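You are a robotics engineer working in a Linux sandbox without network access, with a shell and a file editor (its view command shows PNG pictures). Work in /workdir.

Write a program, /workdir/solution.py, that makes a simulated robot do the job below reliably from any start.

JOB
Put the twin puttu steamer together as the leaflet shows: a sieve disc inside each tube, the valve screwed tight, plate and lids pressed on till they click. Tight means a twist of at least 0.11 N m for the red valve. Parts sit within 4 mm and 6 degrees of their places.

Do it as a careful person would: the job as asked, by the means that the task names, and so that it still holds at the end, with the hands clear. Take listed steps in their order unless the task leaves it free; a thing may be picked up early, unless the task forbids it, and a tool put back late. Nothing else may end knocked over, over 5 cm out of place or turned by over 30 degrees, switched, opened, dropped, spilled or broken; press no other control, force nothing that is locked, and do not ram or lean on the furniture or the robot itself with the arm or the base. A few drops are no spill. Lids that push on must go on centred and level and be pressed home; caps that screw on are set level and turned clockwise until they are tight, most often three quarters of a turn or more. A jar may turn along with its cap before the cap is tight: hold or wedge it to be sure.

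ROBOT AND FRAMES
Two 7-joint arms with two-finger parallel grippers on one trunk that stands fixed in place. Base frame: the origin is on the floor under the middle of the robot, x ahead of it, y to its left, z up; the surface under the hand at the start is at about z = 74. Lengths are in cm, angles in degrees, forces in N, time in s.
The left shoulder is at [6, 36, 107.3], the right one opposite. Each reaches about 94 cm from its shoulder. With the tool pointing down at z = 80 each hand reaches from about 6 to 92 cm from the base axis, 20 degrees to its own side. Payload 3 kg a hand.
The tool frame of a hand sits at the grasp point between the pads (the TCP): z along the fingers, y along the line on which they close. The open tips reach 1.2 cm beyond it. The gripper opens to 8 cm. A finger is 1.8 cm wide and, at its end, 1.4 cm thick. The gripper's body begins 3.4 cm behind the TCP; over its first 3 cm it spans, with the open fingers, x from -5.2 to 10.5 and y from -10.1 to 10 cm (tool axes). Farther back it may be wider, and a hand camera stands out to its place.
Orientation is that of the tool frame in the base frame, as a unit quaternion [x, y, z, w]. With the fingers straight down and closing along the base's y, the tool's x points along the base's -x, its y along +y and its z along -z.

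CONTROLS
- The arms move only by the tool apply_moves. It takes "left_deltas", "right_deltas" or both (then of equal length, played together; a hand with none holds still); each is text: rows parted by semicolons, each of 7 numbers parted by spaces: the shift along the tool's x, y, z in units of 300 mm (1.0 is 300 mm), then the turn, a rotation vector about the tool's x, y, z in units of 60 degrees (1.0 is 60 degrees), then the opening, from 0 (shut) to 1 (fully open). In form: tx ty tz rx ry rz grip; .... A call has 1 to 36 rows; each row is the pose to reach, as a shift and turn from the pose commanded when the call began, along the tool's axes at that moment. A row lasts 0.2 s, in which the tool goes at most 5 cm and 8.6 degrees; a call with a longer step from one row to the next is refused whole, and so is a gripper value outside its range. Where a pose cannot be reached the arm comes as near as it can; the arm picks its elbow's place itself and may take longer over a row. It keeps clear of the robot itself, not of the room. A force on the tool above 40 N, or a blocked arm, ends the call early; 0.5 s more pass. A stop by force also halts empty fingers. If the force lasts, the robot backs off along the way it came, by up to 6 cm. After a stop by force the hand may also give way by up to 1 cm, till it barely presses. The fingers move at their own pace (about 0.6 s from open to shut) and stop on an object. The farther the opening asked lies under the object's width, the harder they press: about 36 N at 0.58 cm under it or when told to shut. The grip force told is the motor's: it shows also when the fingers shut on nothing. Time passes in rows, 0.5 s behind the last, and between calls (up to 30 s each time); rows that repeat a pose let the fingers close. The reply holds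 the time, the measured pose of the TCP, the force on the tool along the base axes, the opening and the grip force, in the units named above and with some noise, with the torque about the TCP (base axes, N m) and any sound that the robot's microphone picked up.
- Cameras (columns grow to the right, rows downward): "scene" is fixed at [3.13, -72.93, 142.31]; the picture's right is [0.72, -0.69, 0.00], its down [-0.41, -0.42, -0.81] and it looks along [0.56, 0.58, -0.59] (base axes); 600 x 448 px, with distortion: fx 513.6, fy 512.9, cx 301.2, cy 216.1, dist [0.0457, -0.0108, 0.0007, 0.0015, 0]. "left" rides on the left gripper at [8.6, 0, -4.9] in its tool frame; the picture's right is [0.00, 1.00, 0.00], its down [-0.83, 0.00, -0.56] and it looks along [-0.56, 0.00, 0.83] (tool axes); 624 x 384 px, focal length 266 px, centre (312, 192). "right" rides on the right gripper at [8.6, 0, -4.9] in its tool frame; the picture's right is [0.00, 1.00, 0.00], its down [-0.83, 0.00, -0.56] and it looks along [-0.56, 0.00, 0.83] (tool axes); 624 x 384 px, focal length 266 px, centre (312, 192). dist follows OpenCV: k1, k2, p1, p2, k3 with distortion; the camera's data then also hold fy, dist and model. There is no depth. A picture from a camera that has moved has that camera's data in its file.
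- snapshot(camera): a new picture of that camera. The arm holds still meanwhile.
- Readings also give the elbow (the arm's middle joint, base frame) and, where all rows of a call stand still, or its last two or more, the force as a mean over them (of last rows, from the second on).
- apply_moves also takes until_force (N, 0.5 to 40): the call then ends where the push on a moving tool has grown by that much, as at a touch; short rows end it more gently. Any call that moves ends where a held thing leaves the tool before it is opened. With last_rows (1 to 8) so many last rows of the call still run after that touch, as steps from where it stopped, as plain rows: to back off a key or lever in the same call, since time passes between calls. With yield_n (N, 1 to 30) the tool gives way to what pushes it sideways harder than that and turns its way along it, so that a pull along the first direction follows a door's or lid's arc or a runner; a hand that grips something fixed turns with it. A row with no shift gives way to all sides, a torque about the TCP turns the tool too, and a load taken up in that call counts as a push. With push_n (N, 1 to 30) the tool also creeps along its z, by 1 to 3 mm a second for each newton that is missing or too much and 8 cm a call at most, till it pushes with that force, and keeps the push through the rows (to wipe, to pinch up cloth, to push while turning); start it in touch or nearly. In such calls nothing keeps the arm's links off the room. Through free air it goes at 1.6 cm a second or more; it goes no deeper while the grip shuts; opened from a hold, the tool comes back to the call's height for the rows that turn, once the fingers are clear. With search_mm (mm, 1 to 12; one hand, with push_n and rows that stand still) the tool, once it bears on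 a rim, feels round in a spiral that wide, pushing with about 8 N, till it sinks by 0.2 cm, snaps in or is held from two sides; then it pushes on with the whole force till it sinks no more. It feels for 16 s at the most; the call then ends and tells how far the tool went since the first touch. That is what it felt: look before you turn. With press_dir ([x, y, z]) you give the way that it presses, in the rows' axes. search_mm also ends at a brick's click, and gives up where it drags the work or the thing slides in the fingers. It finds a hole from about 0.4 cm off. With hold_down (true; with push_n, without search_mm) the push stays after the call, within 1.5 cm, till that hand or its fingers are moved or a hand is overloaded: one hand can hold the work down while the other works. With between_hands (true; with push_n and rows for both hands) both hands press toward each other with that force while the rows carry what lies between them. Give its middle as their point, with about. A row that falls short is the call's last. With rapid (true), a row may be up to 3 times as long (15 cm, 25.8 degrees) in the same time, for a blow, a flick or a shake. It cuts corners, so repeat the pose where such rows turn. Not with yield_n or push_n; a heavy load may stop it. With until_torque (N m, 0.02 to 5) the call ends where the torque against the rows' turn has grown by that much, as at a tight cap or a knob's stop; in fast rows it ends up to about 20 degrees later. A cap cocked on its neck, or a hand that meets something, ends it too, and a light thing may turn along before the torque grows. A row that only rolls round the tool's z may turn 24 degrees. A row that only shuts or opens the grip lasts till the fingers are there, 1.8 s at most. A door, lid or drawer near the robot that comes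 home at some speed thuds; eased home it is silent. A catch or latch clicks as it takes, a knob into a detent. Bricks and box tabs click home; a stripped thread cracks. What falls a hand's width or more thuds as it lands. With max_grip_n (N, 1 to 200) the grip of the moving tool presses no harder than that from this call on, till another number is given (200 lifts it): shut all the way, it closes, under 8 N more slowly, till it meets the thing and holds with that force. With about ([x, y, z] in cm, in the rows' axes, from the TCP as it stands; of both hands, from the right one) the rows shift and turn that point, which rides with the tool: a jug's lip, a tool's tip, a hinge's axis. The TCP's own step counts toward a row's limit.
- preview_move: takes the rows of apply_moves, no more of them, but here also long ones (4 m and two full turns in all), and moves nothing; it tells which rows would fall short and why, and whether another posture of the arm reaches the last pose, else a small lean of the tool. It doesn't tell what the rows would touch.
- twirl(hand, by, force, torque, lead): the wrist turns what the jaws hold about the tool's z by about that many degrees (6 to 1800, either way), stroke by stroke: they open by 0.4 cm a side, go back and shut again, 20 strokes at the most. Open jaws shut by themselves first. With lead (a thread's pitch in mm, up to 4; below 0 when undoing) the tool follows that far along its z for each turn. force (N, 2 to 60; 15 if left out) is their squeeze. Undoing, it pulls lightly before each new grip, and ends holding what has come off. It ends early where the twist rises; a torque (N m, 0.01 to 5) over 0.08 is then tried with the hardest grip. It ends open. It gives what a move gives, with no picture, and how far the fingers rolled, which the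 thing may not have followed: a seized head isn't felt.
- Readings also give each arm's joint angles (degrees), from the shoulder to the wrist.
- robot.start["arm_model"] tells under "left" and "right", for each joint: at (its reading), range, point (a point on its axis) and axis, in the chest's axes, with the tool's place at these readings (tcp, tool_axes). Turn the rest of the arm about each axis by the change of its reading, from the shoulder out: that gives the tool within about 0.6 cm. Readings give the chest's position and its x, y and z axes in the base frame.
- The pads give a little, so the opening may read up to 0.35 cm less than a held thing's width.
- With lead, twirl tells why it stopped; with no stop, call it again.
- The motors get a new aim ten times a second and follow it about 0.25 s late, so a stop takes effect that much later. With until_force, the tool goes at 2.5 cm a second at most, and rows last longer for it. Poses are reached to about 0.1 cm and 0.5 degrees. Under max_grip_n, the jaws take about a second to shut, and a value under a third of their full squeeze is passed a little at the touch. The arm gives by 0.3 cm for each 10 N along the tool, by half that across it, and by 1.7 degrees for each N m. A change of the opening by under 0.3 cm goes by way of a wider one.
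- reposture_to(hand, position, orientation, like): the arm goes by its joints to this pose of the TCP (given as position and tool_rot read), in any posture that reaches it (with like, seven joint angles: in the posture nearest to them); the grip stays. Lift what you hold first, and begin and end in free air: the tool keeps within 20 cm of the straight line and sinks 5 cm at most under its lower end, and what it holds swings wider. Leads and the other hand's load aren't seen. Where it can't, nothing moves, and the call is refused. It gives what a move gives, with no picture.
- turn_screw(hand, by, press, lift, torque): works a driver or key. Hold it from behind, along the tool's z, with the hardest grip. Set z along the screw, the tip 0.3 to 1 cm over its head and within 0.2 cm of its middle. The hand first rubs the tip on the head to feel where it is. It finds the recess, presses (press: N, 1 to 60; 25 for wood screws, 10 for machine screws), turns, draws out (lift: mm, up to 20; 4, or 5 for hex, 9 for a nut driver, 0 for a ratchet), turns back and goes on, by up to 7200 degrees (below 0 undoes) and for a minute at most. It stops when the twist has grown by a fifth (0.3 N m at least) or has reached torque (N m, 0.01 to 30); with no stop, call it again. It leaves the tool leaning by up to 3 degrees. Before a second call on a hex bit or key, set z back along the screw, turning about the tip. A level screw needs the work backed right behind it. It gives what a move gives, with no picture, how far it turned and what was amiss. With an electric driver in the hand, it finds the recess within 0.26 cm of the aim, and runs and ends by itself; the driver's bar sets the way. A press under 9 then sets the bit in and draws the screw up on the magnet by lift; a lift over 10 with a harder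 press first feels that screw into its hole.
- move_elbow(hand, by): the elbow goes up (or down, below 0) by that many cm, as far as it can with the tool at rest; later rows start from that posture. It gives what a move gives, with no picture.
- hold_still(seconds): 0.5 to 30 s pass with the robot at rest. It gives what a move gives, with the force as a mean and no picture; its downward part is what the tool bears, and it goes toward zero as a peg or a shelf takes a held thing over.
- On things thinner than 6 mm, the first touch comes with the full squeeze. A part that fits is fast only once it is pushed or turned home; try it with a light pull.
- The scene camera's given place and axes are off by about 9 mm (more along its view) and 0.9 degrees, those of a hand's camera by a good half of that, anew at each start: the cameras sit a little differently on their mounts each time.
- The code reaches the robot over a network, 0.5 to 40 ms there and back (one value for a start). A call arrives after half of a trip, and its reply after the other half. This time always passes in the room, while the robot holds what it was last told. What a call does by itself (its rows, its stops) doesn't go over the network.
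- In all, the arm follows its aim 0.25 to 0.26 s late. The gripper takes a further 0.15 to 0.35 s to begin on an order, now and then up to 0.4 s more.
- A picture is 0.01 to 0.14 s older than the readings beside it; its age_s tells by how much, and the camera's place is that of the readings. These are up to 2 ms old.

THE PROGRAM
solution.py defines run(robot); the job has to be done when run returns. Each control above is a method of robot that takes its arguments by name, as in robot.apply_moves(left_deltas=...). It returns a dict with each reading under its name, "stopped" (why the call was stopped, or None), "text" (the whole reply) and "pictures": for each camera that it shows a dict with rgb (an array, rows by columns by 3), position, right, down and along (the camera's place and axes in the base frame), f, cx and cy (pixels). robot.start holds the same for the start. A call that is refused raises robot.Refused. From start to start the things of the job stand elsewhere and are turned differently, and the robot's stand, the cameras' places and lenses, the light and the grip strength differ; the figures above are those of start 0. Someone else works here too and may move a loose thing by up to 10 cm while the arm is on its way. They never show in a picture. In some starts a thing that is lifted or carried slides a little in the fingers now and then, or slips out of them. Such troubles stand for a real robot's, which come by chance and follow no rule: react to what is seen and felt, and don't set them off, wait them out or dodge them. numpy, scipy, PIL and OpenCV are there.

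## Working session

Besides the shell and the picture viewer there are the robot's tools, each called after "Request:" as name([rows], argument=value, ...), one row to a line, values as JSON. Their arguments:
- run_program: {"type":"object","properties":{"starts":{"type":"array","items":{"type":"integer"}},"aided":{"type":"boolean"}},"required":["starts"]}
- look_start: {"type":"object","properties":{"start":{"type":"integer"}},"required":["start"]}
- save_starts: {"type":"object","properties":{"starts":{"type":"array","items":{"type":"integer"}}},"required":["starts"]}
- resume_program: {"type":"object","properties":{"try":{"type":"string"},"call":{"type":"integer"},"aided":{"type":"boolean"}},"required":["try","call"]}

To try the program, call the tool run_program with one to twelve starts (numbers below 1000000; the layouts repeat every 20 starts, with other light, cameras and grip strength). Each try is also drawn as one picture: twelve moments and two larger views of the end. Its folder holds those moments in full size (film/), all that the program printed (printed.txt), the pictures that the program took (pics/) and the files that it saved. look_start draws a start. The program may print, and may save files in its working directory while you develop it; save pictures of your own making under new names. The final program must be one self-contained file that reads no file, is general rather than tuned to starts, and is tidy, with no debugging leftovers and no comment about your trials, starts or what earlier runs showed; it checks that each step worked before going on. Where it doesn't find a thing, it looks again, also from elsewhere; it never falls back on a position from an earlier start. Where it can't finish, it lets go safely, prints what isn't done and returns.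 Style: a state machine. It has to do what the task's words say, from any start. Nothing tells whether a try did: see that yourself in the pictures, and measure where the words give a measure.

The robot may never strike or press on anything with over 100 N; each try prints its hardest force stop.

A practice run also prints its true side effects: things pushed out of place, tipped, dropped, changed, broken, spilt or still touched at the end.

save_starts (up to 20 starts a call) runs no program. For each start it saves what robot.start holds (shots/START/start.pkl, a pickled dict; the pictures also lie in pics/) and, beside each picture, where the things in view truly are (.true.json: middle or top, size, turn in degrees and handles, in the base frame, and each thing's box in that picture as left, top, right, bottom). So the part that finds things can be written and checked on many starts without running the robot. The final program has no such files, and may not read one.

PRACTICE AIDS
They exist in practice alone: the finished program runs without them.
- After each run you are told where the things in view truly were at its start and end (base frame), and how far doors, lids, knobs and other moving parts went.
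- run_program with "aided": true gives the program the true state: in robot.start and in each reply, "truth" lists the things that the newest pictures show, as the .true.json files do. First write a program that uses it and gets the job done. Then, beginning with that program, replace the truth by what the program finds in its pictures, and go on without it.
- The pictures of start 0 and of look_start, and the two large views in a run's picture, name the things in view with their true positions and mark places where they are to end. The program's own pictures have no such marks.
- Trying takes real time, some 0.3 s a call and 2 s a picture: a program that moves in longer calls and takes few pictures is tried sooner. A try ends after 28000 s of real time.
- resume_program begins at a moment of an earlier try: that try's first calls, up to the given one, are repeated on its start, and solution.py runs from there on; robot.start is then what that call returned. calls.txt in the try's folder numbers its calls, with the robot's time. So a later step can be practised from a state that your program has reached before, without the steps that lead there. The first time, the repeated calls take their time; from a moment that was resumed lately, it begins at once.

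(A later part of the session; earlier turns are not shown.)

```bash
cd /workdir; cat src/f_job.py; cat src/z_dev.py
```

```text
# ------------------------------------------------------------------ the job

SURVEYS = (((55, 40, 0), (77, 38, 0), (65, 18, 0)),          # x, y to the hand's side, yaw away from that side
           ((42, 14, 30), (72, 8, -25), (56, 54, -30), (80, 28, 35)))
CALIBRATION = ((-70, 0, 25), (0, 28, 22), (80, 0, 25), (20, 0, 36))      # yaw as above, lean, distance
PROBES = [(0, 0, 0), (0, 0, 0), *ring(0.16, 4)]
CLOSE_LOOKS = ((-40, 10, 22), (50, 10, 22))
TIGHT = 0.2
PITCH = 0.1
STROKE, LEAST_TURN, MOST_TURN = 240, 600, 1600     # of the valve
MOST_STEPS, MOST_MISHAPS = 300, 16


class Job:
    """The state machine: each state does one step, checks it and returns the next state."""

    def __init__(self, robot):
        self.link = Link(robot)
        self.arms = [Arm(self.link, name) for name in ('left', 'right')]
        self.world = World()
        self.eyes = Eyes(self.link, self.world, self.arms)
        self.views = []          # the latest pictures of the table
        self.plan = None         # the Transfer under way
        self.tightening = None
        self.doubtful = set()    # kinds of part that may have fallen over
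        self.faults = []         # what the last look found amiss
        self.screwed = 0.0       # how far the valve has been turned
        self.calibrated = self.tight = self.borne_down = False

    def run(self):
        state, mishaps = self.survey, 0
        for _ in range(MOST_STEPS):
            try:
                state = state()
            except Mishap as mishap:
                print(f'{state.__name__}: {mishap}')
                mishaps += 1
                state = self.recover if mishaps <= MOST_MISHAPS else None
            if not state:
                break
        self.finish()

    # -------------------------------------------------------------- helpers

    def other(self, arm):
        return self.arms[1 - self.arms.index(arm)]

    def go(self, arm, goal):
        arm.travel(goal, self.world.obstacles([arm.load]))

    def park(self, arm):
        if max(gap(arm.pose, arm.parking)) > 3:
            self.go(arm, arm.parking)
        if max(abs(arm.joints[2]), abs(arm.joints[4])) > 45:
            self.link.call('reposture_to', hand=arm.name, position=arm.parking[:3, 3].tolist(),
                           orientation=Rotation.from_matrix(arm.parking[:3, :3]).as_quat().tolist(), like=arm.rest)

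    def view_from(self, arm, frame):
        arm.opening = FULL_OPENING
        with suppress(OutOfReach):
            self.go(arm, at_height(frame, max(frame[2, 3], arm.clear_height(frame, self.world.obstacles()))))
        return self.eyes.look(arm)

    def sweep(self, spots):
        """Pictures of the table from high above."""
        return [self.view_from(arm, vantage((x, y * arm.side, TABLE), 47.4, -yaw * arm.side, 20))
                for arm in self.arms for x, y, yaw in spots]

    def circle(self, arm, point, stations):
        """Pictures of a point from several sides."""
        self.park(self.other(arm))
        bearing = arm.bearing(pose(point))
        views = []
        for yaw, lean, distance in stations:
            frames = [vantage(point, distance - 3 * ease / 4, bearing - (yaw * arm.side) * (1 - ease / 8), lean / (1 + ease))
                      for ease in range(5)]
            frame = next((frame for frame in frames if strain(arm, frame) < 3.5), None)
            views += [] if frame is None else [self.view_from(arm, frame)]
        return views

    def nearer_arm(self, point):
        return self.arms[0 if point[1] > 0 else 1]

    def clicks_owed(self):
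        return sum(bool(part.kind.presses) for part in self.world.steamer()) - self.link.clicks

    def pick_pose(self):
        return self.plan.part.pose @ self.plan.grasp

    def target(self):
        plan = self.plan
        return plan.place if plan.slot is None else self.world.seat(plan.part.kind, plan.slot) @ plan.place

    def over_target(self, height):
        """The tool pose that has the held part this far over where it is to go."""
        return raised(self.target(), height) @ inverse(self.plan.arm.hold)

    def shortfall(self):
        """How far the held part is over where it is to go."""
        return self.plan.arm.pose[2, 3] - self.over_target(0)[2, 3]

    def make_room(self, planner, wanted=()):
        """Plan to set a part down elsewhere, one in the way or a wanted one, so that the planner finds a way."""
        world = self.world
        blockers = [part for part in world.loose() if part not in wanted]
        if planner(blockers):
            for part in sorted(blockers, key=lambda part: part.kind.height):
                if planner([other for other in blockers if other is not part]):
                    blockers.remove(part)
        else:
            blockers = []
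        for part in blockers + list(wanted):
            home = part.pose
            for spot in free_spots(world, part)[:8]:
                helpful = []
                for place in table_target(part.kind, spot, part.fall.lean if part.fall else 0).places:
                    if part.fall or not part.kind.round or not helpful:
                        part.pose = place
                        helps = planner([other for other in blockers if other is not part])
                    helpful += [place] if helps else []
                part.pose = home
                self.plan = helpful and plan_transfer(world, self.arms, part, [Target(None, helpful)])
                if self.plan:
                    return self.approach
        raise Mishap('found no way to do the next step')

    def targets(self, part):
        """Where a part should go next: to one of its seats or, if it has fallen over, onto the table on its way up."""
        if part.fall:
            return [table_target(part.kind, spot, part.fall.lean - part.fall.turn)
                    for spot in free_spots(self.world, part)[:3]]
        return [seat_target(part.kind, slot, self.later_cost(slot) if part.kind is PLATE else 0)
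                for slot in self.world.open_slots(part.kind)]

    def later_cost(self, slot):
        """How hard the valve will be to tighten with the plate this way round."""
        for without, extra in ((self.world.loose(PLATE), 0.0), (self.world.loose(), 8.0)):
            plan = plan_tightening(self.world, self.arms, self.world.seat(PLATE, slot), without)
            if plan:
                return plan.cost + extra
        return 40.0

    # -------------------------------------------------------------- looking round

    def survey(self):
        self.views = self.sweep(SURVEYS[0])
        return self.take_stock if self.calibrated else self.calibrate

    def calibrate(self):
        self.eyes.spot_pot(self.views)
        if not self.world.pot:
            self.eyes.spot_pot(self.sweep(SURVEYS[1]))
        if not self.world.pot:
            raise Mishap('the pot is not to be seen')
        rim = carry(self.world.pot.pose, POT.height * UP)
        close_views = [view for arm in self.arms for view in self.circle(arm, rim, CALIBRATION)]
        self.calibrated = self.eyes.calibrate(self.views, close_views)
        if not self.calibrated:
            raise Mishap('the pictures of the pot do not agree')
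        self.park(self.arms[-1])
        return self.take_stock

    def take_stock(self):
        """Find everything; for what is missing, look again from elsewhere and for other ways that it may lie."""
        world, eyes = self.world, self.eyes
        for again in (False, True):
            if again:
                self.views += self.sweep(SURVEYS[1])
            eyes.find_steamer(self.views)
            if not world.leaflet:
                eyes.find_leaflet(self.views)
            if eyes.find_loose(self.views) and world.leaflet:
                return self.examine
        top = carry(world.pot.pose, POT.height * UP)
        self.views += self.circle(self.nearer_arm(top), top, CLOSE_LOOKS)
        for kind in filter(world.missing, sorted(ORDER, key=lambda kind: -kind.radius * kind.height)):
            eyes.find_strays(self.views, kind)
            self.doubtful.add(kind)
        return self.examine

    def examine(self):
        for part in self.world.loose():
            if part.kind in self.doubtful:
                views = self.circle(self.nearer_arm(part.middle), part.middle, CLOSE_LOOKS)
                if views:
                    self.eyes.examine(views, part)
        self.doubtful.clear()
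        return self.choose

    def choose(self):
        """Plan the next step of the leaflet."""
        world, kind = self.world, self.world.next_kind()
        self.plan = None
        if self.clicks_owed() > 0 and not self.borne_down and not (kind and world.fitted(TUBE)):
            return self.bear_down
        if world.fitted(VALVE) and not self.tight:
            def planner(without):
                return plan_tightening(world, self.arms, world.fitted(PLATE).pose, without)
            self.tightening = planner([])
            return self.wedge_pot if self.tightening else self.make_room(planner)
        if not kind:
            return self.inspect
        if not world.loose(kind):
            raise Mishap(f'no {kind.name} is to be seen')
        wanted = [part for part in world.loose(kind) if part.perched] or world.loose(kind)
        targets = {part: self.targets(part) for part in wanted}

        def planner(without):
            plans = [plan_transfer(world, self.arms, part, targets[part], without) for part in wanted]
            return min(filter(None, plans), key=lambda plan: plan.cost, default=None)
        self.plan = planner([])
        return self.approach if self.plan else self.make_room(planner, wanted)

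    # -------------------------------------------------------------- moving a part

    def approach(self):
        arm, part = self.plan.arm, self.plan.part
        part.pose = self.plan.pick
        print('==', part.kind.name, arm.name, self.plan.slot, 'cost %.1f' % self.plan.cost, np.round(angles(self.pick_pose() @ DOWN)), np.round(angles(self.target() @ self.plan.grasp @ DOWN)))  # DEV
        self.park(self.other(arm))
        arm.opening = (part.fall or part.kind).opening
        self.go(arm, raised(self.pick_pose(), LOOK_HEIGHT))
        self.eyes.find(self.eyes.look(arm), part)
        arm.glide(raised(self.pick_pose(), 3.5))
        self.eyes.find(self.eyes.look(arm), part)
        return self.grasp

    def grasp(self):
        arm, part = self.plan.arm, self.plan.part
        arm.descend(self.pick_pose())
        arm.shut_on(part.kind.name, *(part.fall or part.kind).width)
        self.eyes.find(self.eyes.look(arm), part, FAINT)
        arm.take(part)
        return self.set_down if self.plan.slot is None else self.bring

    def set_down(self):
        arm, part = self.plan.arm, self.plan.part
        self.go(arm, self.over_target(2.0))
        self.eyes.check_hold(self.eyes.look(arm), arm)
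        arm.glide(self.over_target(1.2))
        arm.lower(self.over_target(-0.6), 2.5, 0.1)
        opening = (part.fall or part.kind).opening
        part.pose, part.perched, arm.load = self.target(), False, None
        arm.grip(opening)
        arm.glide(raised(arm.pose, LOOK_HEIGHT))
        self.doubtful.add(part.kind)
        return self.examine

    def bring(self):
        arm = self.plan.arm
        self.go(arm, self.over_target(arm.load.kind.entry + 4))
        view = self.eyes.look(arm)
        self.eyes.check_hold(view, arm)
        self.eyes.track(view, arm)
        return self.seat

    def seat(self):
        """Lower the part into its seat; where it stops short, lift it and try a little to the side."""
        arm, kind = self.plan.arm, self.plan.part.kind
        for probe in PROBES:
            for _ in range(3):
                arm.glide(self.over_target(kind.entry + 0.9))
                view = self.eyes.look(arm)
                if not self.eyes.check_hold(view, arm):
                    break
            self.eyes.track(view, arm)
            if kind is LID:
                self.eyes.refit(view, arm, self.world.fitted(TUBE, self.plan.slot))
            arm.glide(shifted(self.over_target(kind.entry + 0.35), probe))
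            goal, clicks = shifted(self.over_target(-0.4), probe), self.link.clicks
            if kind is GASKET:
                goal[2, 3] = TABLE + POT.height + TIP + 0.15
            touched = arm.lower(goal, 2.5 if kind is VALVE else 3.5, 0.1)
            print('   seat', kind.name, touched, 'off', np.round(arm.pose[:3, 3] - self.over_target(0)[:3, 3], 2), arm.reading('contact_force'))  # DEV
            if kind.pegged and self.shortfall() > kind.slack and arm.feel_round(goal):
                arm.lower(at_height(arm.pose, goal[2, 3]), 2.5, 0.1)
                print('   felt', np.round(arm.pose[:3, 3] - self.over_target(0)[:3, 3], 2))  # DEV
            if self.link.clicks > clicks:
                return self.release
            if self.shortfall() < kind.slack:
                return self.press
        raise Mishap(f'the {kind.name} does not go in')

    def press(self):
        arm, clicks = self.plan.arm, self.link.clicks
        for force in self.plan.part.kind.presses:
            if self.link.clicks <= clicks:
                arm.press(force)
                print('   press', force, self.link.clicks, np.round(arm.pose[:3, 3] - self.over_target(0)[:3, 3], 2), arm.reading('contact_force'))  # DEV
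        return self.release

    def release(self):
        arm, part = self.plan.arm, self.plan.part
        part.pose, part.slot, part.perched = self.world.seat(part.kind, self.plan.slot), self.plan.slot, False
        arm.load, self.borne_down = None, False
        arm.grip(part.kind.release)
        arm.glide(raised(arm.pose, 6), 1.5)
        latched = part.kind.presses and self.clicks_owed() <= 0
        if not self.eyes.is_home([self.eyes.look(arm)], part) and not latched:
            part.slot = None
            raise Mishap(f'the {part.kind.name} does not sit in its place')
        return self.choose

    def bear_down(self):
        """Press on both sockets, or on both lids, with the fingertips, to make a latch take that has not."""
        world, self.borne_down = self.world, True
        top, opening = (LID, 2 * SOCKETS[0][0] - 1.4) if world.fitted(LID) else (PLATE, 0.0)
        poses = [pose((0, 0, top.seat + top.height - PLATE.seat + TIP), yaw) @ DOWN for yaw in (90, -90)]
        plate = world.fitted(PLATE)
        arm, over = min(itertools.product(self.arms, poses), key=lambda way: strain(way[0], plate.pose @ way[1], 6))
        self.park(self.other(arm))
        arm.opening = opening
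        self.go(arm, raised(plate.pose @ over, 6))
        self.eyes.track(self.eyes.look(arm), arm)
        arm.glide(raised(plate.pose @ over, 2))
        arm.lower(raised(plate.pose @ over, -0.5), 3.0, 0.1)
        arm.press(PLATE.presses[-1])
        arm.glide(raised(arm.pose, 6))
        return self.choose

    # -------------------------------------------------------------- the valve

    def valve_pose(self):
        """The turning hand's pose at the start of a stroke."""
        arm, valve = self.tightening.turner, self.world.fitted(VALVE)
        return pose(carry(valve.pose, VALVE.holds[0][:3]), arm.bearing(valve.pose) + arm.twist_range[1] - 25) @ DOWN

    def screw(self, by, step, torque):
        """Turn the held valve clockwise, following its thread.  Returns whether the twist rose by this torque."""
        arm = self.tightening.turner
        turns = [arm.pose @ pose((0, 0, angle * PITCH / 360), angle) for angle in np.arange(step, by + 0.1, step)]
        return 'torque' in (arm.play(turns, until_torque=torque) or '')

    def wedge_pot(self):
        holder, wedge = self.tightening.holder, self.world.pot.pose @ self.tightening.wedge
        self.park(self.tightening.turner)
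        holder.opening = 0.0
        self.go(holder, raised(wedge, LOOK_HEIGHT))
        if score([self.eyes.look(holder)], self.world.steamer(), coarse=0.5) < FAINT:
            raise Mishap('the steamer is no longer where it was')
        holder.descend(wedge)
        return self.reach_valve

    def reach_valve(self):
        arm = self.tightening.turner
        arm.opening = VALVE.release
        self.go(arm, raised(self.valve_pose(), 6))
        self.eyes.track(self.eyes.look(arm), arm)
        arm.descend(self.valve_pose(), 3.0)
        self.eyes.track(self.eyes.look(arm), arm)
        return self.turn_valve

    def turn_valve(self):
        """One stroke; where the twist rises, go on slowly till the valve is tight."""
        arm, valve = self.tightening.turner, self.world.fitted(VALVE)
        arm.settle(self.valve_pose())
        arm.shut_on(VALVE.name, *VALVE.width)
        first = arm.heading(arm.pose)[0]
        rose = self.screw(STROKE, 10, TIGHT / 2)
        stiff = rose and self.screw(min(70, STROKE + 40 - first + arm.heading(arm.pose)[0]), 2, TIGHT)
        turned = first - arm.heading(arm.pose)[0]
        print('   stroke turned %.0f z %.2f w %.2f' % (turned, arm.pose[2, 3], arm.width), rose, stiff, arm.reading('torque'), self.tightening.holder.reading('contact_force'))  # DEV
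        self.screwed += turned
        self.tight = stiff and self.screwed > LEAST_TURN
        valve.pose = raised(valve.pose, -turned * PITCH / 360)
        if not self.tight and (stiff or self.screwed > MOST_TURN):
            return self.unscrew
        arm.grip(VALVE.release)
        if self.tight:
            return self.leave_valve
        arm.follow(arm.line(arm.pose, arm.pose @ pose(yaw=-turned), 1.0, 22.0))
        return self.turn_valve

    def unscrew(self):
        """Take off a valve that has stuck early or never comes tight, to set it on afresh."""
        arm, valve = self.tightening.turner, self.world.fitted(VALVE)
        self.link.call('twirl', hand=arm.name, by=-min(self.screwed + 360, 1800), force=30, lead=-10 * PITCH)
        self.screwed = 0.0
        if arm.reading('gripper_force') > 5 and VALVE.width[0] < arm.width < VALVE.width[1]:
            valve.pose, valve.slot = arm.pose @ inverse(pose(VALVE.holds[0][:3]) @ DOWN), None
            arm.take(valve)
        else:
            arm.grip(VALVE.release)
        return self.leave_valve

    def leave_valve(self):
        arm, holder = self.tightening.turner, self.tightening.holder
        arm.glide(raised(arm.pose, LOOK_HEIGHT))
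        view = self.eyes.look(arm)
        self.park(arm)
        holder.glide(raised(holder.pose, LOOK_HEIGHT))
        self.park(holder)
        if not self.tight:
            raise Mishap('the valve did not run onto its thread properly')
        self.eyes.find_steamer([view])
        return self.choose

    # -------------------------------------------------------------- the end, and mishaps

    def inspect(self):
        middle = carry(self.world.pot.pose, 16 * UP)
        views = [view for arm in self.arms for view in self.circle(arm, middle, ((0, 0, 30),))]
        self.eyes.find_steamer(views)
        self.faults = [f'the {part.kind.name} does not show in its place' for part in self.world.parts
                       if part.kind not in (GASKET, SIEVE) and not self.eyes.is_home(views, part)]
        return None

    def put_back(self, arm):
        """Set the held part down on the table, the way up that it was."""
        part = arm.load
        lean = part.fall.lean if part.fall else 0
        ways = [placing(self.world, arm, part, inverse(arm.hold), table_target(part.kind, spot, lean))
                for spot in free_spots(self.world, part)[:6]]
        _, place = min(ways, key=lambda way: way[0])
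        self.plan = Transfer(0.0, arm, part, part.pose, inverse(arm.hold), None, place)
        self.set_down()

    def withdraw(self):
        """Put back what is held, open the fingers and take both hands away, the one nearer the pot first."""
        pot = self.world.pot
        for arm in sorted(self.arms, key=lambda arm: apart(arm.pose, pot.pose) if pot else 0):
            if arm.load:
                self.put_back(arm)
            if arm.opening == 0 and arm.width > 0.5:
                arm.grip(min(arm.width + 1.2, FULL_OPENING))
            self.park(arm)

    def recover(self):
        """Start afresh from a new look round, minded to do the step that failed in some other way."""
        arm = self.link.last_arm
        if arm:
            arm.shunned.append(arm.aim)
        if self.plan:
            self.doubtful.add(self.plan.part.kind)
        self.withdraw()
        return self.survey

    def finish(self):
        try:
            self.withdraw()
        except Mishap as mishap:
            self.faults.append(str(mishap))
        undone = [f'a {kind.name} is not fitted' for kind in ORDER if self.world.open_slots(kind)]
        undone += ['the valve is not tight'] * (not self.tight)
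        undone += ['the plate or a lid has not clicked'] * (self.clicks_owed() > 0)
        print('Not done: ' + '; '.join(undone + self.faults) if undone or self.faults else 'The steamer is put together.')


def run(robot):
    Job(robot).run()


# ---- development wrapper
import pickle as _pickle, sys as _sys, time as _time, traceback as _tb, builtins as _b
_run = run; WALL = 3600
def run(robot):
    LOG = []; out = open('out.txt', 'w'); t0 = _time.time(); jobs = []
    def pr(*a, **k):
        _b.print('[%d %.0fs]' % (len(LOG), max([e['r'].get('time', 0) for e in LOG[-4:]] + [0])), *a, file=out, flush=True)
    globals()['print'] = pr
    class Proxy:
        start = robot.start; Refused = robot.Refused
        def __getattr__(s, name):
            def f(**kw):
                fr = _sys._getframe(1); chain = []; job = None
                while fr:
                    if isinstance(fr.f_locals.get('self'), Job): job = fr.f_locals['self']; chain.append(fr.f_code.co_name)
                    fr = fr.f_back
                if _time.time() - t0 > WALL or len(LOG) > 1100: pr('WATCHDOG'); raise SystemExit
                r = getattr(robot, name)(**kw)
                e = dict(name=name, kw=kw, state=chain[-2] if len(chain) > 1 else '', wall=_time.time() - t0,
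                         r={k: v for k, v in r.items() if k not in ('pictures',) and (k != 'text' or name == 'preview_move' or r.get('stopped'))})
                if name == 'snapshot':
                    e['cam'] = {k: v for k, v in r['pictures'][kw['camera']].items() if k != 'rgb'}
                    if job:
                        w = job.world
                        e['world'] = [(p.kind.name, p.pose.copy(), p.slot) for p in [w.pot] + w.parts if p]
                        e['leaflet'] = w.leaflet and w.leaflet.pose
                        e['arms'] = {a.name: (a.load and a.load.kind.name, None if a.hold is None else a.hold.copy()) for a in job.arms}
                        pl = job.plan
                        e['plan'] = pl and (pl.part.kind.name, pl.slot, pl.part.pose.copy())
                        e['mounts'] = {k: v.error.copy() for k, v in job.eyes.cameras.items()}
                LOG.append(e)
                if r.get('heard'): pr('heard', r['heard'])
                if r.get('stopped') and not any(k.startswith('until') for k in kw): pr('stopped', r['stopped'][:150])
                if name == 'snapshot' and job and r.get('truth'):
                    for a in job.arms:
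                        if a.load:
                            c = carry(a.pose @ a.hold, (0, 0, a.load.kind.height / 2))
                            t = min(r['truth'], key=lambda t: np.linalg.norm(t['centre'] - c)); pr('      true held', t['name'], np.round(a.pose[:3, :3].T @ (t['centre'] - c), 2), t['tilt'])
                if len(LOG) % 25 == 0: _pickle.dump(LOG, open('log.pkl', 'wb'))
                return r
            return f
    try: _run(Proxy())
    except SystemExit: pass
    except Exception: pr(_tb.format_exc())
    pr('END wall %.0f' % (_time.time() - t0))
    _pickle.dump(LOG, open('log.pkl', 'wb'))
```

```bash
cd /workdir; cat src/e_edges.py
```

```text
# ------------------------------------------------------------------ edges in pictures

# An edge's colour says how its inner side differs from its outer one, as weights for the
# differences of log brightness, log red/green and log green/blue.
COLOURS = {'grey': (0, -6.5, 0), 'pale': (1.5, -6.5, 0), 'dark': (-2.5, 0, 0), 'red': (0, 3.0, -1.5),
           'orange': (0, 3.0, 1.5), 'brass': (0, 0, 3.5), 'any': (0, 0, 0), 'line': (0, 0, 0)}

# A ring is the corner between a flat face (looking up, 1, or down, -1) and a round wall (an
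# inner wall has a negative radius).  It shows with its face, with its wall, or as an outline.
Ring = namedtuple('Ring', 'radius z face shows colour at', defaults=((0.0, 0.0),))
Flanks = namedtuple('Flanks', 'radius low high colour at', defaults=((0.0, 0.0),))
Straight = namedtuple('Straight', 'start end inward colour')


def outline(radius, low, high, colour, at=(0.0, 0.0)):
    return [Ring(radius, high, 1, 'outline', colour, at), Ring(radius, low, -1, 'outline', colour, at),
            Flanks(radius, low, high, colour, at)]


def handle_edges(side):
    return [Straight((side * 12.15, -1.7, 6.44), (side * 12.15, 1.7, 6.44), (-side, 0, 0), 'grey')] + [
        Straight((side * 9.4, y, 6.4), (side * 11.6, y, 6.4), (0, -y, 0), 'grey') for y in (-2.37, 2.37)]


EDGES = {
    POT: [Ring(8.21, 9.55, 1, 'face', 'grey'), Ring(-7.56, 9.39, 1, 'wall', 'any'),
          *handle_edges(1), *handle_edges(-1)],
    GASKET: [Ring(8.22, 1.44, 1, 'face', 'orange'), Ring(-7.02, 1.43, 1, 'outline', 'orange'),
             Ring(-6.96, 0.02, -1, 'outline', 'orange')],
    PLATE: [Ring(8.21, 1.47, 1, 'face', 'grey'), *outline(0.35, 1.55, 2.65, 'brass', NIPPLE),
            *(Ring(3.0, 3.61, 1, 'face', 'line', at) for at in SOCKETS),
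            *(Flanks(0.42, 1.5, 2.4, 'brass', at) for at in SOCKETS)],
    VALVE: [Ring(1.2, 2.56, 1, 'outline', 'red'), Ring(1.2, 2.62, 1, 'wall', 'any'),
            Ring(1.27, 0.67, -1, 'outline', 'red'), Flanks(1.29, 0.7, 2.5, 'red')],
    SIEVE: [Ring(2.2, 0.31, 1, 'face', 'pale'), Ring(2.2, 0.0, -1, 'wall', 'any'),
            Ring(0.79, 3.46, 1, 'face', 'pale'), Flanks(0.8, 0.5, 3.4, 'any')],
    TUBE: [Ring(2.52, 13.51, 1, 'face', 'line'), Ring(2.61, 10.56, 1, 'wall', 'dark'),
           Ring(2.7, 6.13, -1, 'wall', 'dark'), Flanks(2.72, 6.2, 10.4, 'dark')],
    LID: [Ring(2.83, 1.08, 1, 'face', 'grey'), *outline(1.0, 1.86, 2.93, 'dark')],
    LEAFLET: [Straight((0, -20, 0), (0, 20, 0), (1, 0, 1.7), 'grey'),
              *(Straight((0, y, 0), (9.2, y, 16), (0, -y, 0), 'grey') for y in (-21, 21))],
}

FALLEN_EDGES = {
    VALVE: outline(1.27, 0.67, 2.58, 'red') + outline(0.8, 0.0, 0.65, 'red')[1:],
    SIEVE: outline(2.2, 0.0, 0.33, 'pale') + outline(0.8, 0.35, 3.48, 'pale'),
    TUBE: [Ring(2.55, 0.0, -1, 'outline', 'pale'), Flanks(2.55, 0.0, 6.1, 'pale'), *EDGES[TUBE][1:],
           Ring(2.55, 13.5, 1, 'outline', 'pale'), Flanks(2.55, 10.55, 13.5, 'pale')],
    LID: [Ring(2.98, 0.0, -1, 'face', 'pale'), Ring(2.83, 1.08, 1, 'outline', 'pale'), *EDGES[LID][1:]],
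}

Samples = namedtuple('Samples', 'points normals weights line plain')


class Camera:
    """A hand's camera: where it is said to sit on the tool, and how far off that is."""

    def __init__(self, picture, tool):
        self.mount = inverse(tool) @ self.stated(picture)
        self.error = np.eye(4)

    @staticmethod
    def stated(picture):
        frame = pose(picture['position'])
        frame[:3, :3] = Rotation.from_matrix(np.column_stack([picture[k] for k in ('right', 'down', 'along')])).as_matrix()
        return frame


class View:
    """One picture of a hand's camera."""

    def __init__(self, picture, camera, opening):
        self.camera, self.opening = camera, opening
        self.stated = camera.stated(picture)
        self.tool = self.stated @ inverse(camera.mount)
        self.focal, self.centre = picture['f'], np.array([picture['cx'], picture['cy']]) - 0.5
        self.size = np.array(picture['rgb'].shape[1::-1])
        self.rgb = picture['rgb'].astype(np.float32)
        self.blurred = {}

    @property
    def pose(self):
        return self.stated @ self.camera.error

    def distance(self, part):
        return np.linalg.norm(self.pose[:3, 3] - carry(part.pose, part.kind.height * UP))

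    def image(self, blur):
        """Planes: the root of red, green and blue, then log brightness, log red/green and log green/blue."""
        if blur not in self.blurred:
            rgb = cv2.GaussianBlur(self.rgb, (0, 0), blur) + 6
            red, green, blue = np.log(rgb).transpose(2, 0, 1)
            self.blurred[blur] = np.sqrt(rgb), np.dstack([np.log(rgb.mean(axis=2)), red - green, green - blue])
        return self.blurred[blur]

    def pixels(self, points):
        local = carry(inverse(self.pose), points)
        return local[..., :2] / np.maximum(local[..., 2:], 0.1) * self.focal + self.centre

    def inside(self, pixels, margin=3):
        return ((pixels > margin) & (pixels < self.size - 1 - margin)).all(axis=-1)

    def behind_fingers(self, points):
        frame = inverse(self.tool)
        start, eye = carry(frame, points)[..., None, :], carry(frame, self.pose[:3, 3])
        low, high = (np.array(corners) for corners in zip(*finger_boxes(self.opening)))
        ray = eye - start + 1e-9
        one, other = (low - 0.12 - start) / ray, (high + 0.12 - start) / ray
        enter, leave = np.minimum(one, other).max(axis=-1), np.maximum(one, other).min(axis=-1)
        return (np.maximum(enter, 0) < np.minimum(leave, 1)).any(axis=-1)

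    def hidden(self, points, part, margin):
        """Which points a part hides, taken to be larger by the margin."""
        frame = inverse(part.pose)
        local, eye = carry(frame, points), carry(frame, self.pose[:3, 3])
        ray = eye - local + 1e-9
        hidden = np.zeros(len(points), bool)
        for solid in part.kind.solids:
            ends = np.sort((np.array([[solid.low - margin], [solid.high + margin]]) - local[:, 2]) / ray[:, 2], axis=0)
            first, last = np.clip(ends, 0, 1)
            flat = local[:, :2] - solid.at
            nearest = np.clip(-(flat * ray[:, :2]).sum(axis=1) / (ray[:, :2] ** 2).sum(axis=1), first, last)
            radii = [np.hypot(*(flat + share[:, None] * ray[:, :2]).T) for share in (nearest, first, last)]
            hidden |= (first < last) & (radii[0] < solid.radius + margin) & (np.maximum(*radii[1:]) > solid.bore - margin)
        return hidden

    def trace(self, edge, eye, spacing):
        """Points, tangents and inward directions along an edge, in its part's frame."""
        if isinstance(edge, Straight):
            start, end = np.array(edge.start, float), np.array(edge.end, float)
            points = np.linspace(start, end, 2 + int(np.linalg.norm(end - start) / spacing))
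            return points, unit(end - start) + 0 * points, unit(np.array(edge.inward, float)) + 0 * points
        centre = np.array([*edge.at, 0.0])
        if isinstance(edge, Flanks):
            away = np.hypot(*(eye - centre)[:2])
            heights = np.linspace(edge.low, edge.high, 3 + int((edge.high - edge.low) / spacing))[1:-1]
            if away < edge.radius + 0.25 * abs(eye[2] - edge.high):
                heights = heights[:0]
            turn = math.atan2(*(eye - centre)[1::-1]) + np.repeat([-1, 1], len(heights)) * math.acos(min(edge.radius / away, 1))
            out = np.column_stack([np.cos(turn), np.sin(turn), 0 * turn])
            return centre + edge.radius * out + np.outer(np.tile(heights, 2), UP), UP + 0 * out, -out
        turn = np.linspace(0, 2 * math.pi, int(np.clip(6.3 * abs(edge.radius) / spacing, 12, 120)), endpoint=False)
        out = np.column_stack([np.cos(turn), np.sin(turn), 0 * turn])
        points = centre + abs(edge.radius) * out + edge.z * UP
        wall, face = out * np.sign(edge.radius), edge.face * UP + 0 * out
        sees_wall, sees_face = (((eye - points) * normal).sum(axis=1) > 0 for normal in (wall, face))
        shown, inward = {'face': (sees_face, -wall), 'wall': (sees_wall, -face),
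                         'outline': (sees_wall ^ sees_face, -wall - face)}[edge.shows]
        return points[shown], np.cross(UP, out)[shown], inward[shown]

    def samples(self, part, others=(), spacing=3.0):
        """The points on a part's edges that this picture should show, some pixels apart."""
        eye = carry(inverse(part.pose), self.pose[:3, 3])
        edges = (FALLEN_EDGES if part.fall else EDGES)[part.kind]
        traces = [self.trace(edge, eye, spacing * np.linalg.norm(eye) / self.focal) for edge in edges]
        points, tangents, inward = (np.vstack(column) for column in zip(*traces))
        colours = np.array([edge.colour for edge, trace in zip(edges, traces) for _ in trace[0]])
        here, ahead, within = (self.pixels(carry(part.pose, points + 0.02 * step)) for step in (0, tangents, inward))
        normals = unit((ahead - here)[:, ::-1] * (1, -1))
        normals *= np.sign(((within - here) * normals).sum(axis=1, keepdims=True))
        points = carry(part.pose, points)
        keep = ~self.hidden(points, part, -0.08)
        for other in others:
            if other is not part and apart(other.pose, part.pose) < 22:
                keep &= ~self.hidden(points, other, 0.12)
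        weights = np.array([COLOURS[colour] for colour in colours]).reshape(-1, 3)
        return Samples(points[keep], normals[keep], weights[keep], (colours == 'line')[keep],
                       ~weights.any(axis=1)[keep])

    def respond(self, pixels, samples, blur=0.6):
        """How much the picture looks like each sample's edge at these pixels (rows of them): 0 to 1."""
        roots, logs = self.image(blur)

        def at(image, offset):
            place = (pixels + offset * samples.normals).astype(np.float32)
            return cv2.remap(image, place, None, cv2.INTER_LINEAR, borderMode=cv2.BORDER_REPLICATE)
        reach = 0.5 + blur
        strength = np.linalg.norm(at(roots, reach) - at(roots, -reach), axis=-1)
        inner, outer = at(logs, 2 * reach), at(logs, -2 * reach)
        if samples.line.any():
            middle = at(roots, 0).mean(axis=-1)
            one, other = (middle - at(roots, side * 1.5 * reach).mean(axis=-1) for side in (1, -1))
            strength = np.where(samples.line, np.maximum(0, one + other + np.minimum(one, other)), strength)
        match = np.clip(((inner - outer) * samples.weights).sum(axis=-1), 0, 1)
        return strength ** 2 / (strength ** 2 + 1.0), np.where(samples.plain, 0.8, 0.25 + 0.75 * match), strength


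def scores(views, parts, shifts, others=(), coarse=0.0):
    """How well the parts' edges show in the views, for each shift of the parts: 0 to 1."""
    total, count = np.zeros(len(shifts)), np.zeros(len(shifts))
    for view, part in itertools.product(views, parts):
        least = 0.33 * coarse * view.focal / view.distance(part)
        blur = next((blur for blur in (0.6, 1.2, 2.2) if blur > least), 4.0)
        samples = view.samples(part, [*parts, *others], 2.5 + 2 * blur)
        points = samples.points + shifts[:, None]
        pixels = view.pixels(points)
        shown = view.inside(pixels) & ~view.behind_fingers(samples.points + shifts.mean(axis=0))
        if shown.any():
            clear, match, _ = view.respond(pixels, samples, blur)
            total += (clear * match * shown).sum(axis=1)
            count += shown.sum(axis=1)
    return total / (count + 6)


def grid(reach, step):
    line = np.arange(-round(reach / step), round(reach / step) + 1) * step
    return np.array([(x, y, 0.0) for x in line for y in line if math.hypot(x, y) < reach + step / 2])


def matches(view, part, others, window):
    """The part's edge points, each with how far off along its normal the picture has it, and a weight."""
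    samples = view.samples(part, others)
    pixels = view.pixels(samples.points)
    shown = view.inside(pixels) & ~view.behind_fingers(samples.points)
    if not shown.any():
        return np.zeros((0, 3)), np.zeros((0, 2)), np.zeros(0), np.zeros(0)
    offsets = np.arange(-round(2 * window) - 1, round(2 * window) + 2) / 2
    clear, match, strength = view.respond(pixels + offsets[:, None, None] * samples.normals, samples)
    peak = (strength[1:-1] >= strength[:-2]) & (strength[1:-1] > strength[2:])
    merit = peak * (clear * match * np.sqrt(strength) * np.exp(-0.5 * (offsets[:, None] / window) ** 2))[1:-1]
    best, column = merit.argmax(axis=0) + 1, np.arange(len(pixels))
    before, top, after = (strength[best + k, column] for k in (-1, 0, 1))
    offset = offsets[best] + 0.25 * np.clip((after - before) / np.maximum(2 * top - before - after, 1e-6), -1, 1)
    weight = (clear * match)[best, column] * peak.any(axis=0)
    return samples.points[shown], samples.normals[shown], offset[shown], weight[shown]


def nudge(step):
    """The small motion with these three shifts and three turns (radians)."""
    frame = pose(step[:3])
    frame[:3, :3] = Rotation.from_rotvec(step[3:]).as_matrix()
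    return frame


Body = namedtuple('Body', 'parts axes freedom')
SLIDES, TURNS, ANYHOW = (3, 3, 0, 0, 0, 0), (3, 3, 0, 0, 0, 20), (3, 3, 0.5, 8, 8, 20)


def fit(views, bodies, others=(), cameras=(), windows=(4, 3, 2, 1.5, 1.0)):
    """Move bodies (and correct cameras) till their edges lie on those in the views.

    A body is a group of parts that move as one.  Its freedom says how far it may be off along
    and about its axes.  Each window is how far, in pixels, an edge is looked for in one round.
    """
    spread = np.array([body.freedom for body in bodies] + [(0.5, 0.5, 0.5, 0.6, 0.6, 0.6)] * len(cameras), float)
    spread[:, 3:] = np.radians(spread[:, 3:])
    stiffness = 1 / np.maximum(spread.ravel(), 1e-7) ** 2
    moved = np.zeros(spread.shape)
    for k, camera in enumerate(cameras, len(bodies)):
        moved[k] = [*camera.error[:3, 3], *np.radians(turn_vector(camera.error))]
    everything = [part for body in bodies for part in body.parts] + list(others)
    for window in windows:
        rows, offsets, weights = [], [], []
        for view, (k, body) in itertools.product(views, enumerate(bodies)):
            for part in body.parts:
                zoom = np.clip(25 / view.distance(part), 1.0, 2.5)
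                points, normals, offset, weight = matches(view, part, everything, window * zoom)
                local = carry(inverse(view.pose), points)
                pull = np.column_stack([normals, -(normals * local[:, :2]).sum(axis=1) / local[:, 2]]) * view.focal / local[:, 2:]
                along = pull @ view.pose[:3, :3].T @ body.axes[:3, :3]
                row = np.zeros((len(points), *spread.shape))
                row[:, k] = np.hstack([along, np.cross(carry(inverse(body.axes), points), along)])
                if view.camera in cameras:
                    row[:, len(bodies) + cameras.index(view.camera)] = -np.hstack([pull, np.cross(local, pull)])
                rows.append(row.reshape(-1, spread.size) / zoom)
                offsets.append(offset / zoom)
                weights.append(weight)
        rows, offsets, weights = np.vstack(rows), np.hstack(offsets), np.hstack(weights)
        step = np.zeros(spread.size)
        for tolerance in (window, 0.6 * window, 0.4 * window, 0.35 * window):
            trust = weights / (1 + ((offsets - rows @ step) / tolerance) ** 2)
            step = np.linalg.solve(rows.T @ (rows * trust[:, None]) + np.diag(stiffness),
                                   rows.T @ (trust * offsets) - stiffness * moved.ravel())
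        moved += step.reshape(spread.shape)
        for body, part_step in zip(bodies, step.reshape(spread.shape)):
            for part in body.parts:
                part.pose = body.axes @ nudge(part_step) @ inverse(body.axes) @ part.pose
        for camera, camera_step in zip(cameras, step.reshape(spread.shape)[len(bodies):]):
            camera.error = camera.error @ nudge(camera_step)
```

```bash
cd /workdir; cat src/e_find.py; cat dev/x_drop.py; cat dev/rep.py; cat dev.sh dev/exp.sh
```

```text
# ------------------------------------------------------------------ finding things

SEEN = 0.45      # the least score of a thing that is there
FAINT = 0.27     # the same for one that is expected, but is partly hidden or is seen against bright metal

Sighting = namedtuple('Sighting', 'score part')


def area(x_range, y_range, step):
    return np.array([(x, y, TABLE) for x in np.arange(*x_range, step) for y in np.arange(*y_range, step)])


def score(views, parts, others=(), coarse=0.12):
    return scores(views, parts, np.zeros((1, 3)), others, coarse)[0]


def scan(views, kind, frame, spots, others, coarse):
    """The score of a part whose pose is this frame, shifted to each of the spots."""
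    found = np.zeros(len(spots))
    _, cells = np.unique(np.floor(spots / (12, 12, 1)) @ (1, 1e3, 1e6), return_inverse=True)
    for cell in range(cells.max() + 1):
        middle = spots[cells == cell].mean(axis=0)
        found[cells == cell] = scores(views, [Part(kind, shifted(frame, middle))], spots[cells == cell] - middle,
                                      others, coarse)
    return found


def peaks(spots, values, count, spacing):
    """The numbers of the best spots that lie some way apart."""
    values, chosen = values.copy(), []
    while len(chosen) < count and values.max() > 0:
        chosen.append(values.argmax())
        values[np.linalg.norm(spots - spots[chosen[-1]], axis=1) < spacing] = 0
    return chosen


def body(parts, freedom=None):
    """These parts as one body, free to move along and about the base's axes through the first of them."""
    first = parts[0]
    usual = ANYHOW if first.perched else SLIDES if first.kind.round and not first.fall else TURNS
    return Body(parts, pose(first.middle), freedom or usual)


def move(parts, motion):
    for part in parts:
        part.pose = motion @ part.pose


def turn_to_match(views, parts, turns, others=()):
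    """Turn the parts together about the first one's axis by the best of these angles."""
    axes = pose(parts[0].middle)
    motions = [axes @ pose(yaw=turn) @ inverse(axes) for turn in turns]
    move(parts, max(motions, key=lambda motion: score(
        views, [Part(part.kind, motion @ part.pose) for part in parts], others, 0.6)))


def slide_to_match(views, parts, reach, others=()):
    """Shift the parts together to where they show best.  Returns how well that is."""
    shifts = grid(reach, reach / 5)
    seen = scores(views, parts, shifts, others, reach / 2.5)
    move(parts, pose(shifts[seen.argmax()]))
    return seen.max()


def locate(views, parts, others, reach=0.7, freedom=None, least=SEEN):
    """Fit parts near where they are thought to be.  Returns whether they show; if not, they stay put."""
    before, top, motion = parts[0].pose, least - 0.12, None
    for slide in (False, True):
        if slide:
            slide_to_match(views, parts, reach, others)
        fit(views, [body(parts, freedom)], others)
        seen = score(views, parts, others)
        print('   locate', [part.kind.name for part in parts][:2], len(parts), 'score %.2f' % seen, np.round(parts[0].pose[:3, 3] - before[:3, 3], 2), 'turn %.1f' % gap(before, parts[0].pose)[1], 'SLID' * slide) if seen > top + .12 or not slide else 0  # DEV
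        if seen > top + 0.12:
            top, motion = seen, parts[0].pose @ inverse(before)
        move(parts, before @ inverse(parts[0].pose))
    if motion is not None:
        move(parts, motion)
    return motion is not None


def sightings(views, kind, frames, spots, count, others=(), coarse=1.2):
    """The likeliest places among the spots for a thing of this kind that rests in one of these ways."""
    values = np.array([scan(views, kind, frame, spots, others, coarse) for frame in frames])
    found = []
    for k in peaks(spots, values.max(axis=0), count, 2.5):
        ways = [Part(kind, shifted(frame, spots[k])) for frame in frames]
        ways.sort(key=lambda way: -slide_to_match(views, [way], 0.7, others))
        for part in ways[:4]:
            if kind in (POT, PLATE):
                fit(views, [body([part], SLIDES)], others, windows=(4, 3))
                turn_to_match(views, [part], np.arange(0, 180 if kind is POT else 360, 6), others)
            fit(views, [body([part])], others)
        found.append(clearest(Sighting(score(views, [part], others), part) for part in ways[:4]))
    return found


def strays(views, kind, spots, count, others, coarse=1.2):
    """As sightings, but for a part that may stand or lie in any way, and may rest on another thing."""
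    ways = [[np.eye(4)]] + [[resting(kind, fall.lean, yaw, (0, 0, 0)) for yaw in (SPINS if fall.lean < 180 else (0,))]
                            for fall in kind.falls]
    found = [sighting for frames in ways for sighting in sightings(views, kind, frames, spots, count, others, coarse)]
    for _, part in list(found):
        perched = Part(kind, part.pose)
        perched.perched = True
        fit(views, [body([perched])], others, windows=(12, 9, 7, 5, 4, 3, 2, 1.5, 1.0))
        found.append(Sighting(score(views, [perched], others) - 0.08, perched))
    return found


def clearest(found):
    return max(found, key=lambda sighting: sighting.score, default=None)


def best(found):
    """The part that was seen best, if it was seen at all."""
    top = clearest(found)
    return top.part if top and top.score >= SEEN else None


class Eyes:
    """Takes pictures with the hands' cameras and keeps the world in step with them."""
    WORK_AREA = (24, 96), (-66, 64)

    def __init__(self, link, world, arms):
        self.link, self.world = link, world
        self.cameras = {arm.name: Camera(link.readings['pictures'][arm.name], arm.pose) for arm in arms}

    def look(self, arm):
        picture = self.link.call('snapshot', camera=arm.name)['pictures'][arm.name]
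        return View(picture, self.cameras[arm.name], arm.width)

    def spot_pot(self, views):
        """Find the pot roughly, view by view, since the cameras may not agree yet."""
        spots, found = area(*self.WORK_AREA, 1.0), []
        for view in views:
            well_shown = view.inside(view.pixels(spots + POT.height * UP), 30)
            found += sightings([view], POT, [np.eye(4)], spots[well_shown], 2, coarse=2.0)
        self.world.pot = best(found)

    def calibrate(self, views, close_views):
        """Work out how the cameras sit on the hands from the pot seen from many sides."""
        pot, cameras = self.world.pot, list(self.cameras.values())
        for camera in cameras:
            camera.error = np.eye(4)
        fit(views + close_views, [body([pot], SLIDES)], cameras=cameras, windows=(20, 15, 11, 8, 6, 4, 3))
        turn_to_match(close_views, [pot], np.arange(0, 180, 4))
        fit(views + close_views, [body([pot])], cameras=cameras, windows=(3, 2, 1.5, 1.5))
        print('   calibrated', np.round([score([view], [pot]) for view in close_views], 2), *[np.round(np.r_[c.error[:3, 3], turn_vector(c.error)], 2) for c in cameras])  # DEV
        return all(score([view], [pot]) >= SEEN for view in close_views)

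    def find_leaflet(self, views):
        frames = [pose(yaw=yaw) for yaw in range(-12, 13, 4)]
        found = best(sightings(views, LEAFLET, frames, area((66, 98), (-28, 28), 1.0), 4, coarse=2.5))
        self.world.leaflet = found and Leaflet(found.pose)

    def find_steamer(self, views):
        steamer = self.world.steamer()
        if not locate(views, steamer, ()):
            slide_to_match(views, steamer, 11.0)
            slide_to_match(views, steamer, 2.5)
            turn_to_match(views, steamer, np.arange(-45, 46, 3))
            if not locate(views, steamer, ()):
                raise Mishap('the steamer is not to be seen')

    def table_spots(self, step):
        spots, leaflet = area(*self.WORK_AREA, step), self.world.leaflet
        spots = spots[Obstacles(self.world.steamer()).distance(spots) > -0.5]
        return spots[leaflet.distance(spots) > 1.2] if leaflet else spots

    def steamer_spots(self, kind, step):
        """Where a loose part may rest on the plate or at one of its seats."""
        world, spots = self.world, [np.zeros((0, 3))]
        if world.fitted(PLATE):
            spots.append(carry(world.fitted(PLATE).pose, grid(7.5, step) + (SIEVE.seat - PLATE.seat) * UP))
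        if kind is world.next_kind():
            spots += [carry(world.seat(kind, slot), grid(1.5, step)) for slot in world.open_slots(kind)]
        return np.vstack(spots)

    def unexplained(self, views, spots):
        """Those spots on the table at which the pictures show neither its colour nor a known thing."""
        points, votes = spots + 1.2 * UP, np.zeros(len(spots))
        for view in views:
            pixels = view.pixels(points)
            shown = view.inside(pixels) & ~view.behind_fingers(points)
            rays = points - view.pose[:3, 3]
            for thing in self.world.things():
                shown &= ~view.hidden(points - 1.2 * rays / rays[:, 2:], thing, 0.4)
            if shown.any():
                columns, rows = pixels[shown].round().astype(int).T
                redness = view.image(1.2)[1][rows, columns, 1]
                votes[shown] += np.where(np.abs(redness - np.median(redness)) > 0.12, 1, -2)
        return spots[votes > 0]

    def adopt(self, found):
        """Note the parts that were seen best, as far as they are missing.  Returns whether none is now."""
        world = self.world
        for seen, part in sorted(found, key=lambda sighting: -sighting.score):
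            taken = any(np.linalg.norm(part.middle - other.middle) < 2.0 for other in world.parts if other.kind is part.kind
                        or other.slot is None)
            print('   ', part.kind.name, '%.2f' % seen, np.round(part.middle, 1), 'tilt %.0f' % tilt(part.pose), 'perched' * part.perched, taken) if seen > .36 else 0  # DEV
            if seen >= SEEN and world.missing(part.kind) and not taken:
                slots = world.open_slots(part.kind) if part.kind is world.next_kind() else []
                part.slot = next((slot for slot in slots if world.sits(part, slot)), None)
                part.perched = part.slot is None and (part.perched or part.middle[2] > TABLE + 8)
                world.parts.append(part)
        return not any(world.missing(kind) for kind in ORDER)

    def find_loose(self, views):
        """Search the table for all parts that are not fitted.  Returns whether none is missing."""
        world = self.world
        world.parts = world.steamer()[1:]
        spots = self.table_spots(0.7)
        return self.adopt([sighting for kind in ORDER if world.missing(kind) for sighting in sightings(
            views, kind, [np.eye(4)], spots, world.missing(kind) + 2, world.steamer())])

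    def find_strays(self, views, kind):
        spots = np.vstack([self.unexplained(views, self.table_spots(0.7)), self.steamer_spots(kind, 0.7)])
        if len(spots):
            self.adopt(strays(views, kind, spots, 5, self.world.things()))

    def examine(self, views, part):
        """Make out from close by how a part stands or lies."""
        self.world.parts.remove(part)
        spots = np.vstack([self.table_spots(0.4), self.steamer_spots(part.kind, 0.4)])
        spots = spots[np.hypot(*(spots - part.middle)[:, :2].T) < 3.5]
        self.adopt([clearest(strays(views, part.kind, spots, 2, self.world.things(), 0.7))])

    def find(self, view, part, least=SEEN):
        """Fit a loose part that a hand is reaching for."""
        if not locate([view], [part], self.world.things(), 1.0, least=least):
            raise Mishap(f'the {part.kind.name} is no longer where it was')

    def check_hold(self, view, arm):
        """Fit the held part, which may have slid in the fingers.  Returns whether it has, by much."""
        tool, hold, before = arm.pose, arm.hold, arm.held()
        top = score([view], [before]) + 0.04
        print('   hold', arm.load.kind.name, 'was %.2f' % (top - .04))  # DEV
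        for sink, swing in itertools.product((0.0, 0.5), (0, -8, 8, -16, 16)) if top < 0.52 else [(0.0, 0)]:
            part = Part(arm.load.kind, tool @ pose((0, 0, sink), lean=swing) @ hold)
            fit([view], [Body([part], tool, (0.5, 0.05, 0.5, 3, 6, 0))], windows=(6, 4, 3, 2, 1.5, 1.0))
            seen = score([view], [part])
            if seen > top:
                top, arm.hold = seen + 0.04, inverse(tool) @ part.pose
                print('      SLID score %.2f' % seen, np.round(arm.hold[:3, 3] - hold[:3, 3], 2), np.round(turn_vector(arm.hold @ inverse(hold)), 1))  # DEV
        distance, angle = gap(hold, arm.hold)
        return distance > 0.25 or angle > 2.0

    def track(self, view, arm):
        """Fit the steamer next to what the arm holds, then the plate by itself with all that stands on it."""
        steamer = self.world.steamer()
        others = steamer + ([arm.held()] if arm.load else [])
        if not locate([view], steamer, others, least=FAINT):
            raise Mishap('the steamer is no longer where it was')
        plate = self.world.fitted(PLATE)
        if plate:
            before = plate.pose
            locate([view], [plate], others, freedom=(0.3, 0.3, 0.1, 0, 0, 2))
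            move([part for part in steamer if part.kind in ORDER[2:]], plate.pose @ inverse(before))

    def refit(self, view, arm, part):
        """Fit one part of the steamer by itself."""
        others = self.world.steamer() + ([arm.held()] if arm.load else [])
        if not locate([view], [part], others, 0.5, least=FAINT):
            raise Mishap(f'the {part.kind.name} does not show in its place')

    def is_home(self, views, part):
        """Whether a part shows in its seat; if so, note just where it is."""
        trial, others = Part(part.kind, part.pose), self.world.things([part, *self.world.loose()])
        seen = locate(views, [trial], others, 0.5, (1, 1, 0.5, 4, 4, 0 if part.kind.round else 10), FAINT)
        print('   home', part.kind.name, seen, np.round(trial.pose[:3, 3] - self.world.seat(part.kind, part.slot)[:3, 3], 2), 'tilt %.1f' % tilt(trial.pose))  # DEV
        return seen and self.world.sits(trial, part.slot) and locate(views, [part], others, 0.5, least=FAINT)


_Job = Job
class Job(_Job):
    """dev: drop some parts first"""
    todo = None; STOP = False
    def choose(self):
        if self.todo is None:
            self.rng = np.random.default_rng(int(abs(self.link.robot.start['pictures']['scene']['position'][0] * 1000)))
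            self.todo = [p for k in DROPS for p in self.world.loose(k)[:1]]; self.dropping = True
        while self.todo:
            part = self.todo.pop(0)
            self.plan = plan_transfer(self.world, self.arms, part, [Target(None, [part.pose @ pose(yaw=s) for s in SPINS])]) if part in self.world.parts else None
            if self.plan: return self.approach
        if self.dropping:
            self.dropping = False; self.doubtful |= set(DROPS); self.withdraw()
            if self.STOP:
                self.sweep(SURVEYS[0]); T = []
                self.sweep(SURVEYS[1])
                for p in self.world.loose():
                    if p.kind in DROPS:
                        self.circle(self.nearer_arm(p.middle), p.middle, CLOSE_LOOKS)
                return None
            return self.survey
        return _Job.choose(self)
    def set_down(self):
        if not self.dropping: return _Job.set_down(self)
        arm, part = self.plan.arm, self.plan.part
        spots = [s for s in free_spots(self.world, part) if 35 > s[1] * arm.side > -5 and 48 < s[0] < 70]; spot = spots[0] if spots else part.middle
        for lean in (self.rng.uniform(70, 85), 70, 60):
            ways = [pose((*spot[:2], TABLE + (16 if part.kind is TUBE else 13)), yaw, s * lean) @ DOWN for yaw in range(-90, 91, 15) for s in (1, -1)]
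            f = min(ways, key=lambda f: strain(arm, f))
            if strain(arm, f) < 8: break
        up = max(f[2, 3], arm.clear_height(f, self.world.obstacles([part])))
        self.go(arm, at_height(f, up)); print('DROP', part.kind.name, np.round(arm.pose[:3, 3]), np.round(angles(f @ DOWN)))
        at = arm.held().middle; arm.load = None; arm.grip(8); arm.glide(raised(arm.pose, 8))
        part.pose = pose((*at[:2], TABLE)); self.park(arm)
        return self.choose
DROPS = (TUBE, LID, SIEVE, VALVE)
exec(open('/workdir/dev/vis.py').read())
def tool_of(r,a):
    t=pose(r[a+'_position']); t[:3,:3]=Rotation.from_quat(r[a+'_tool_rot']).as_matrix(); return t
def replay(run):
    S=shots(run); out=[]; L=pickle.load(open(f'/workdir/runs/{run}/log.pkl','rb')); last={}; tools={}
    for i,e in enumerate(L):
        last.update(e['r'])
        if e['name']=='snapshot': tools[i+1]=tool_of(last,e['kw']['camera'])
    C={s['cam']:Camera(s['pic'],tools[s['index']]) for s in S[::-1]}
    for k in C: C[k].error=S[-1]['e']['mounts'][k]
    for s in S:
        e=s['e']; v=View(s['pic'],C[s['cam']],s['w']); v.s=s; v.index=s['index']; v.state=s['state']; v.arm_pose=tools[v.index]
        v.world=[]
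        for n,p,slot in e['world']: q=Part(KINDS[n],p.copy()); q.slot=slot; v.world.append(q)
        n,h=e['arms'][s['cam']]; v.held=n and Part(KINDS[n],v.arm_pose@h); v.hold=h
        v.steamer=[p for p in v.world if p.slot is not None or p.kind is POT]
        v.true=[t for t in s['truth'] or [] if t['name'] in BYT]; out.append(v)
    return out
def truth_of(v,part):
    c=carry(part.pose,(0,0,part.kind.height/2)); T=[t for t in v.true if BYT[t['name']] is part.kind]
    return min(T,key=lambda t:np.linalg.norm(t['centre']-c)) if T else None
if __name__=='__main__':
    ims=[]; R={}
    for a in sys.argv[1:]:
        run,i=a.split(':'); R[run]=R.get(run) or replay(run); v=[v for v in R[run] if v.index==int(i)][0]
        ims.append(draw(v,v.steamer+([v.held] if v.held else [p for p in v.world if p not in v.steamer]),scale=1.5 if len(sys.argv)<6 else 1,label=a+' '+v.state))
    sheet(ims,2 if len(sys.argv)<6 else 3)
#!/bin/sh
cd /workdir; ./mk.sh src/a_base.py src/b_world.py src/c_motion.py src/d_plan.py src/e_edges.py src/e_find.py src/f_job.py src/z_dev.py; python3 -m pyflakes solution.py 2>/dev/null; python3 -c "import solution"
#!/bin/sh
# dev/exp.sh body.py : sources + a body that redefines run, + dev wrapper
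cd /workdir; ./mk.sh src/a_base.py src/b_world.py src/c_motion.py src/d_plan.py src/e_edges.py src/e_find.py src/f_job.py $1 src/z_dev.py; python3 -c "import solution"
```

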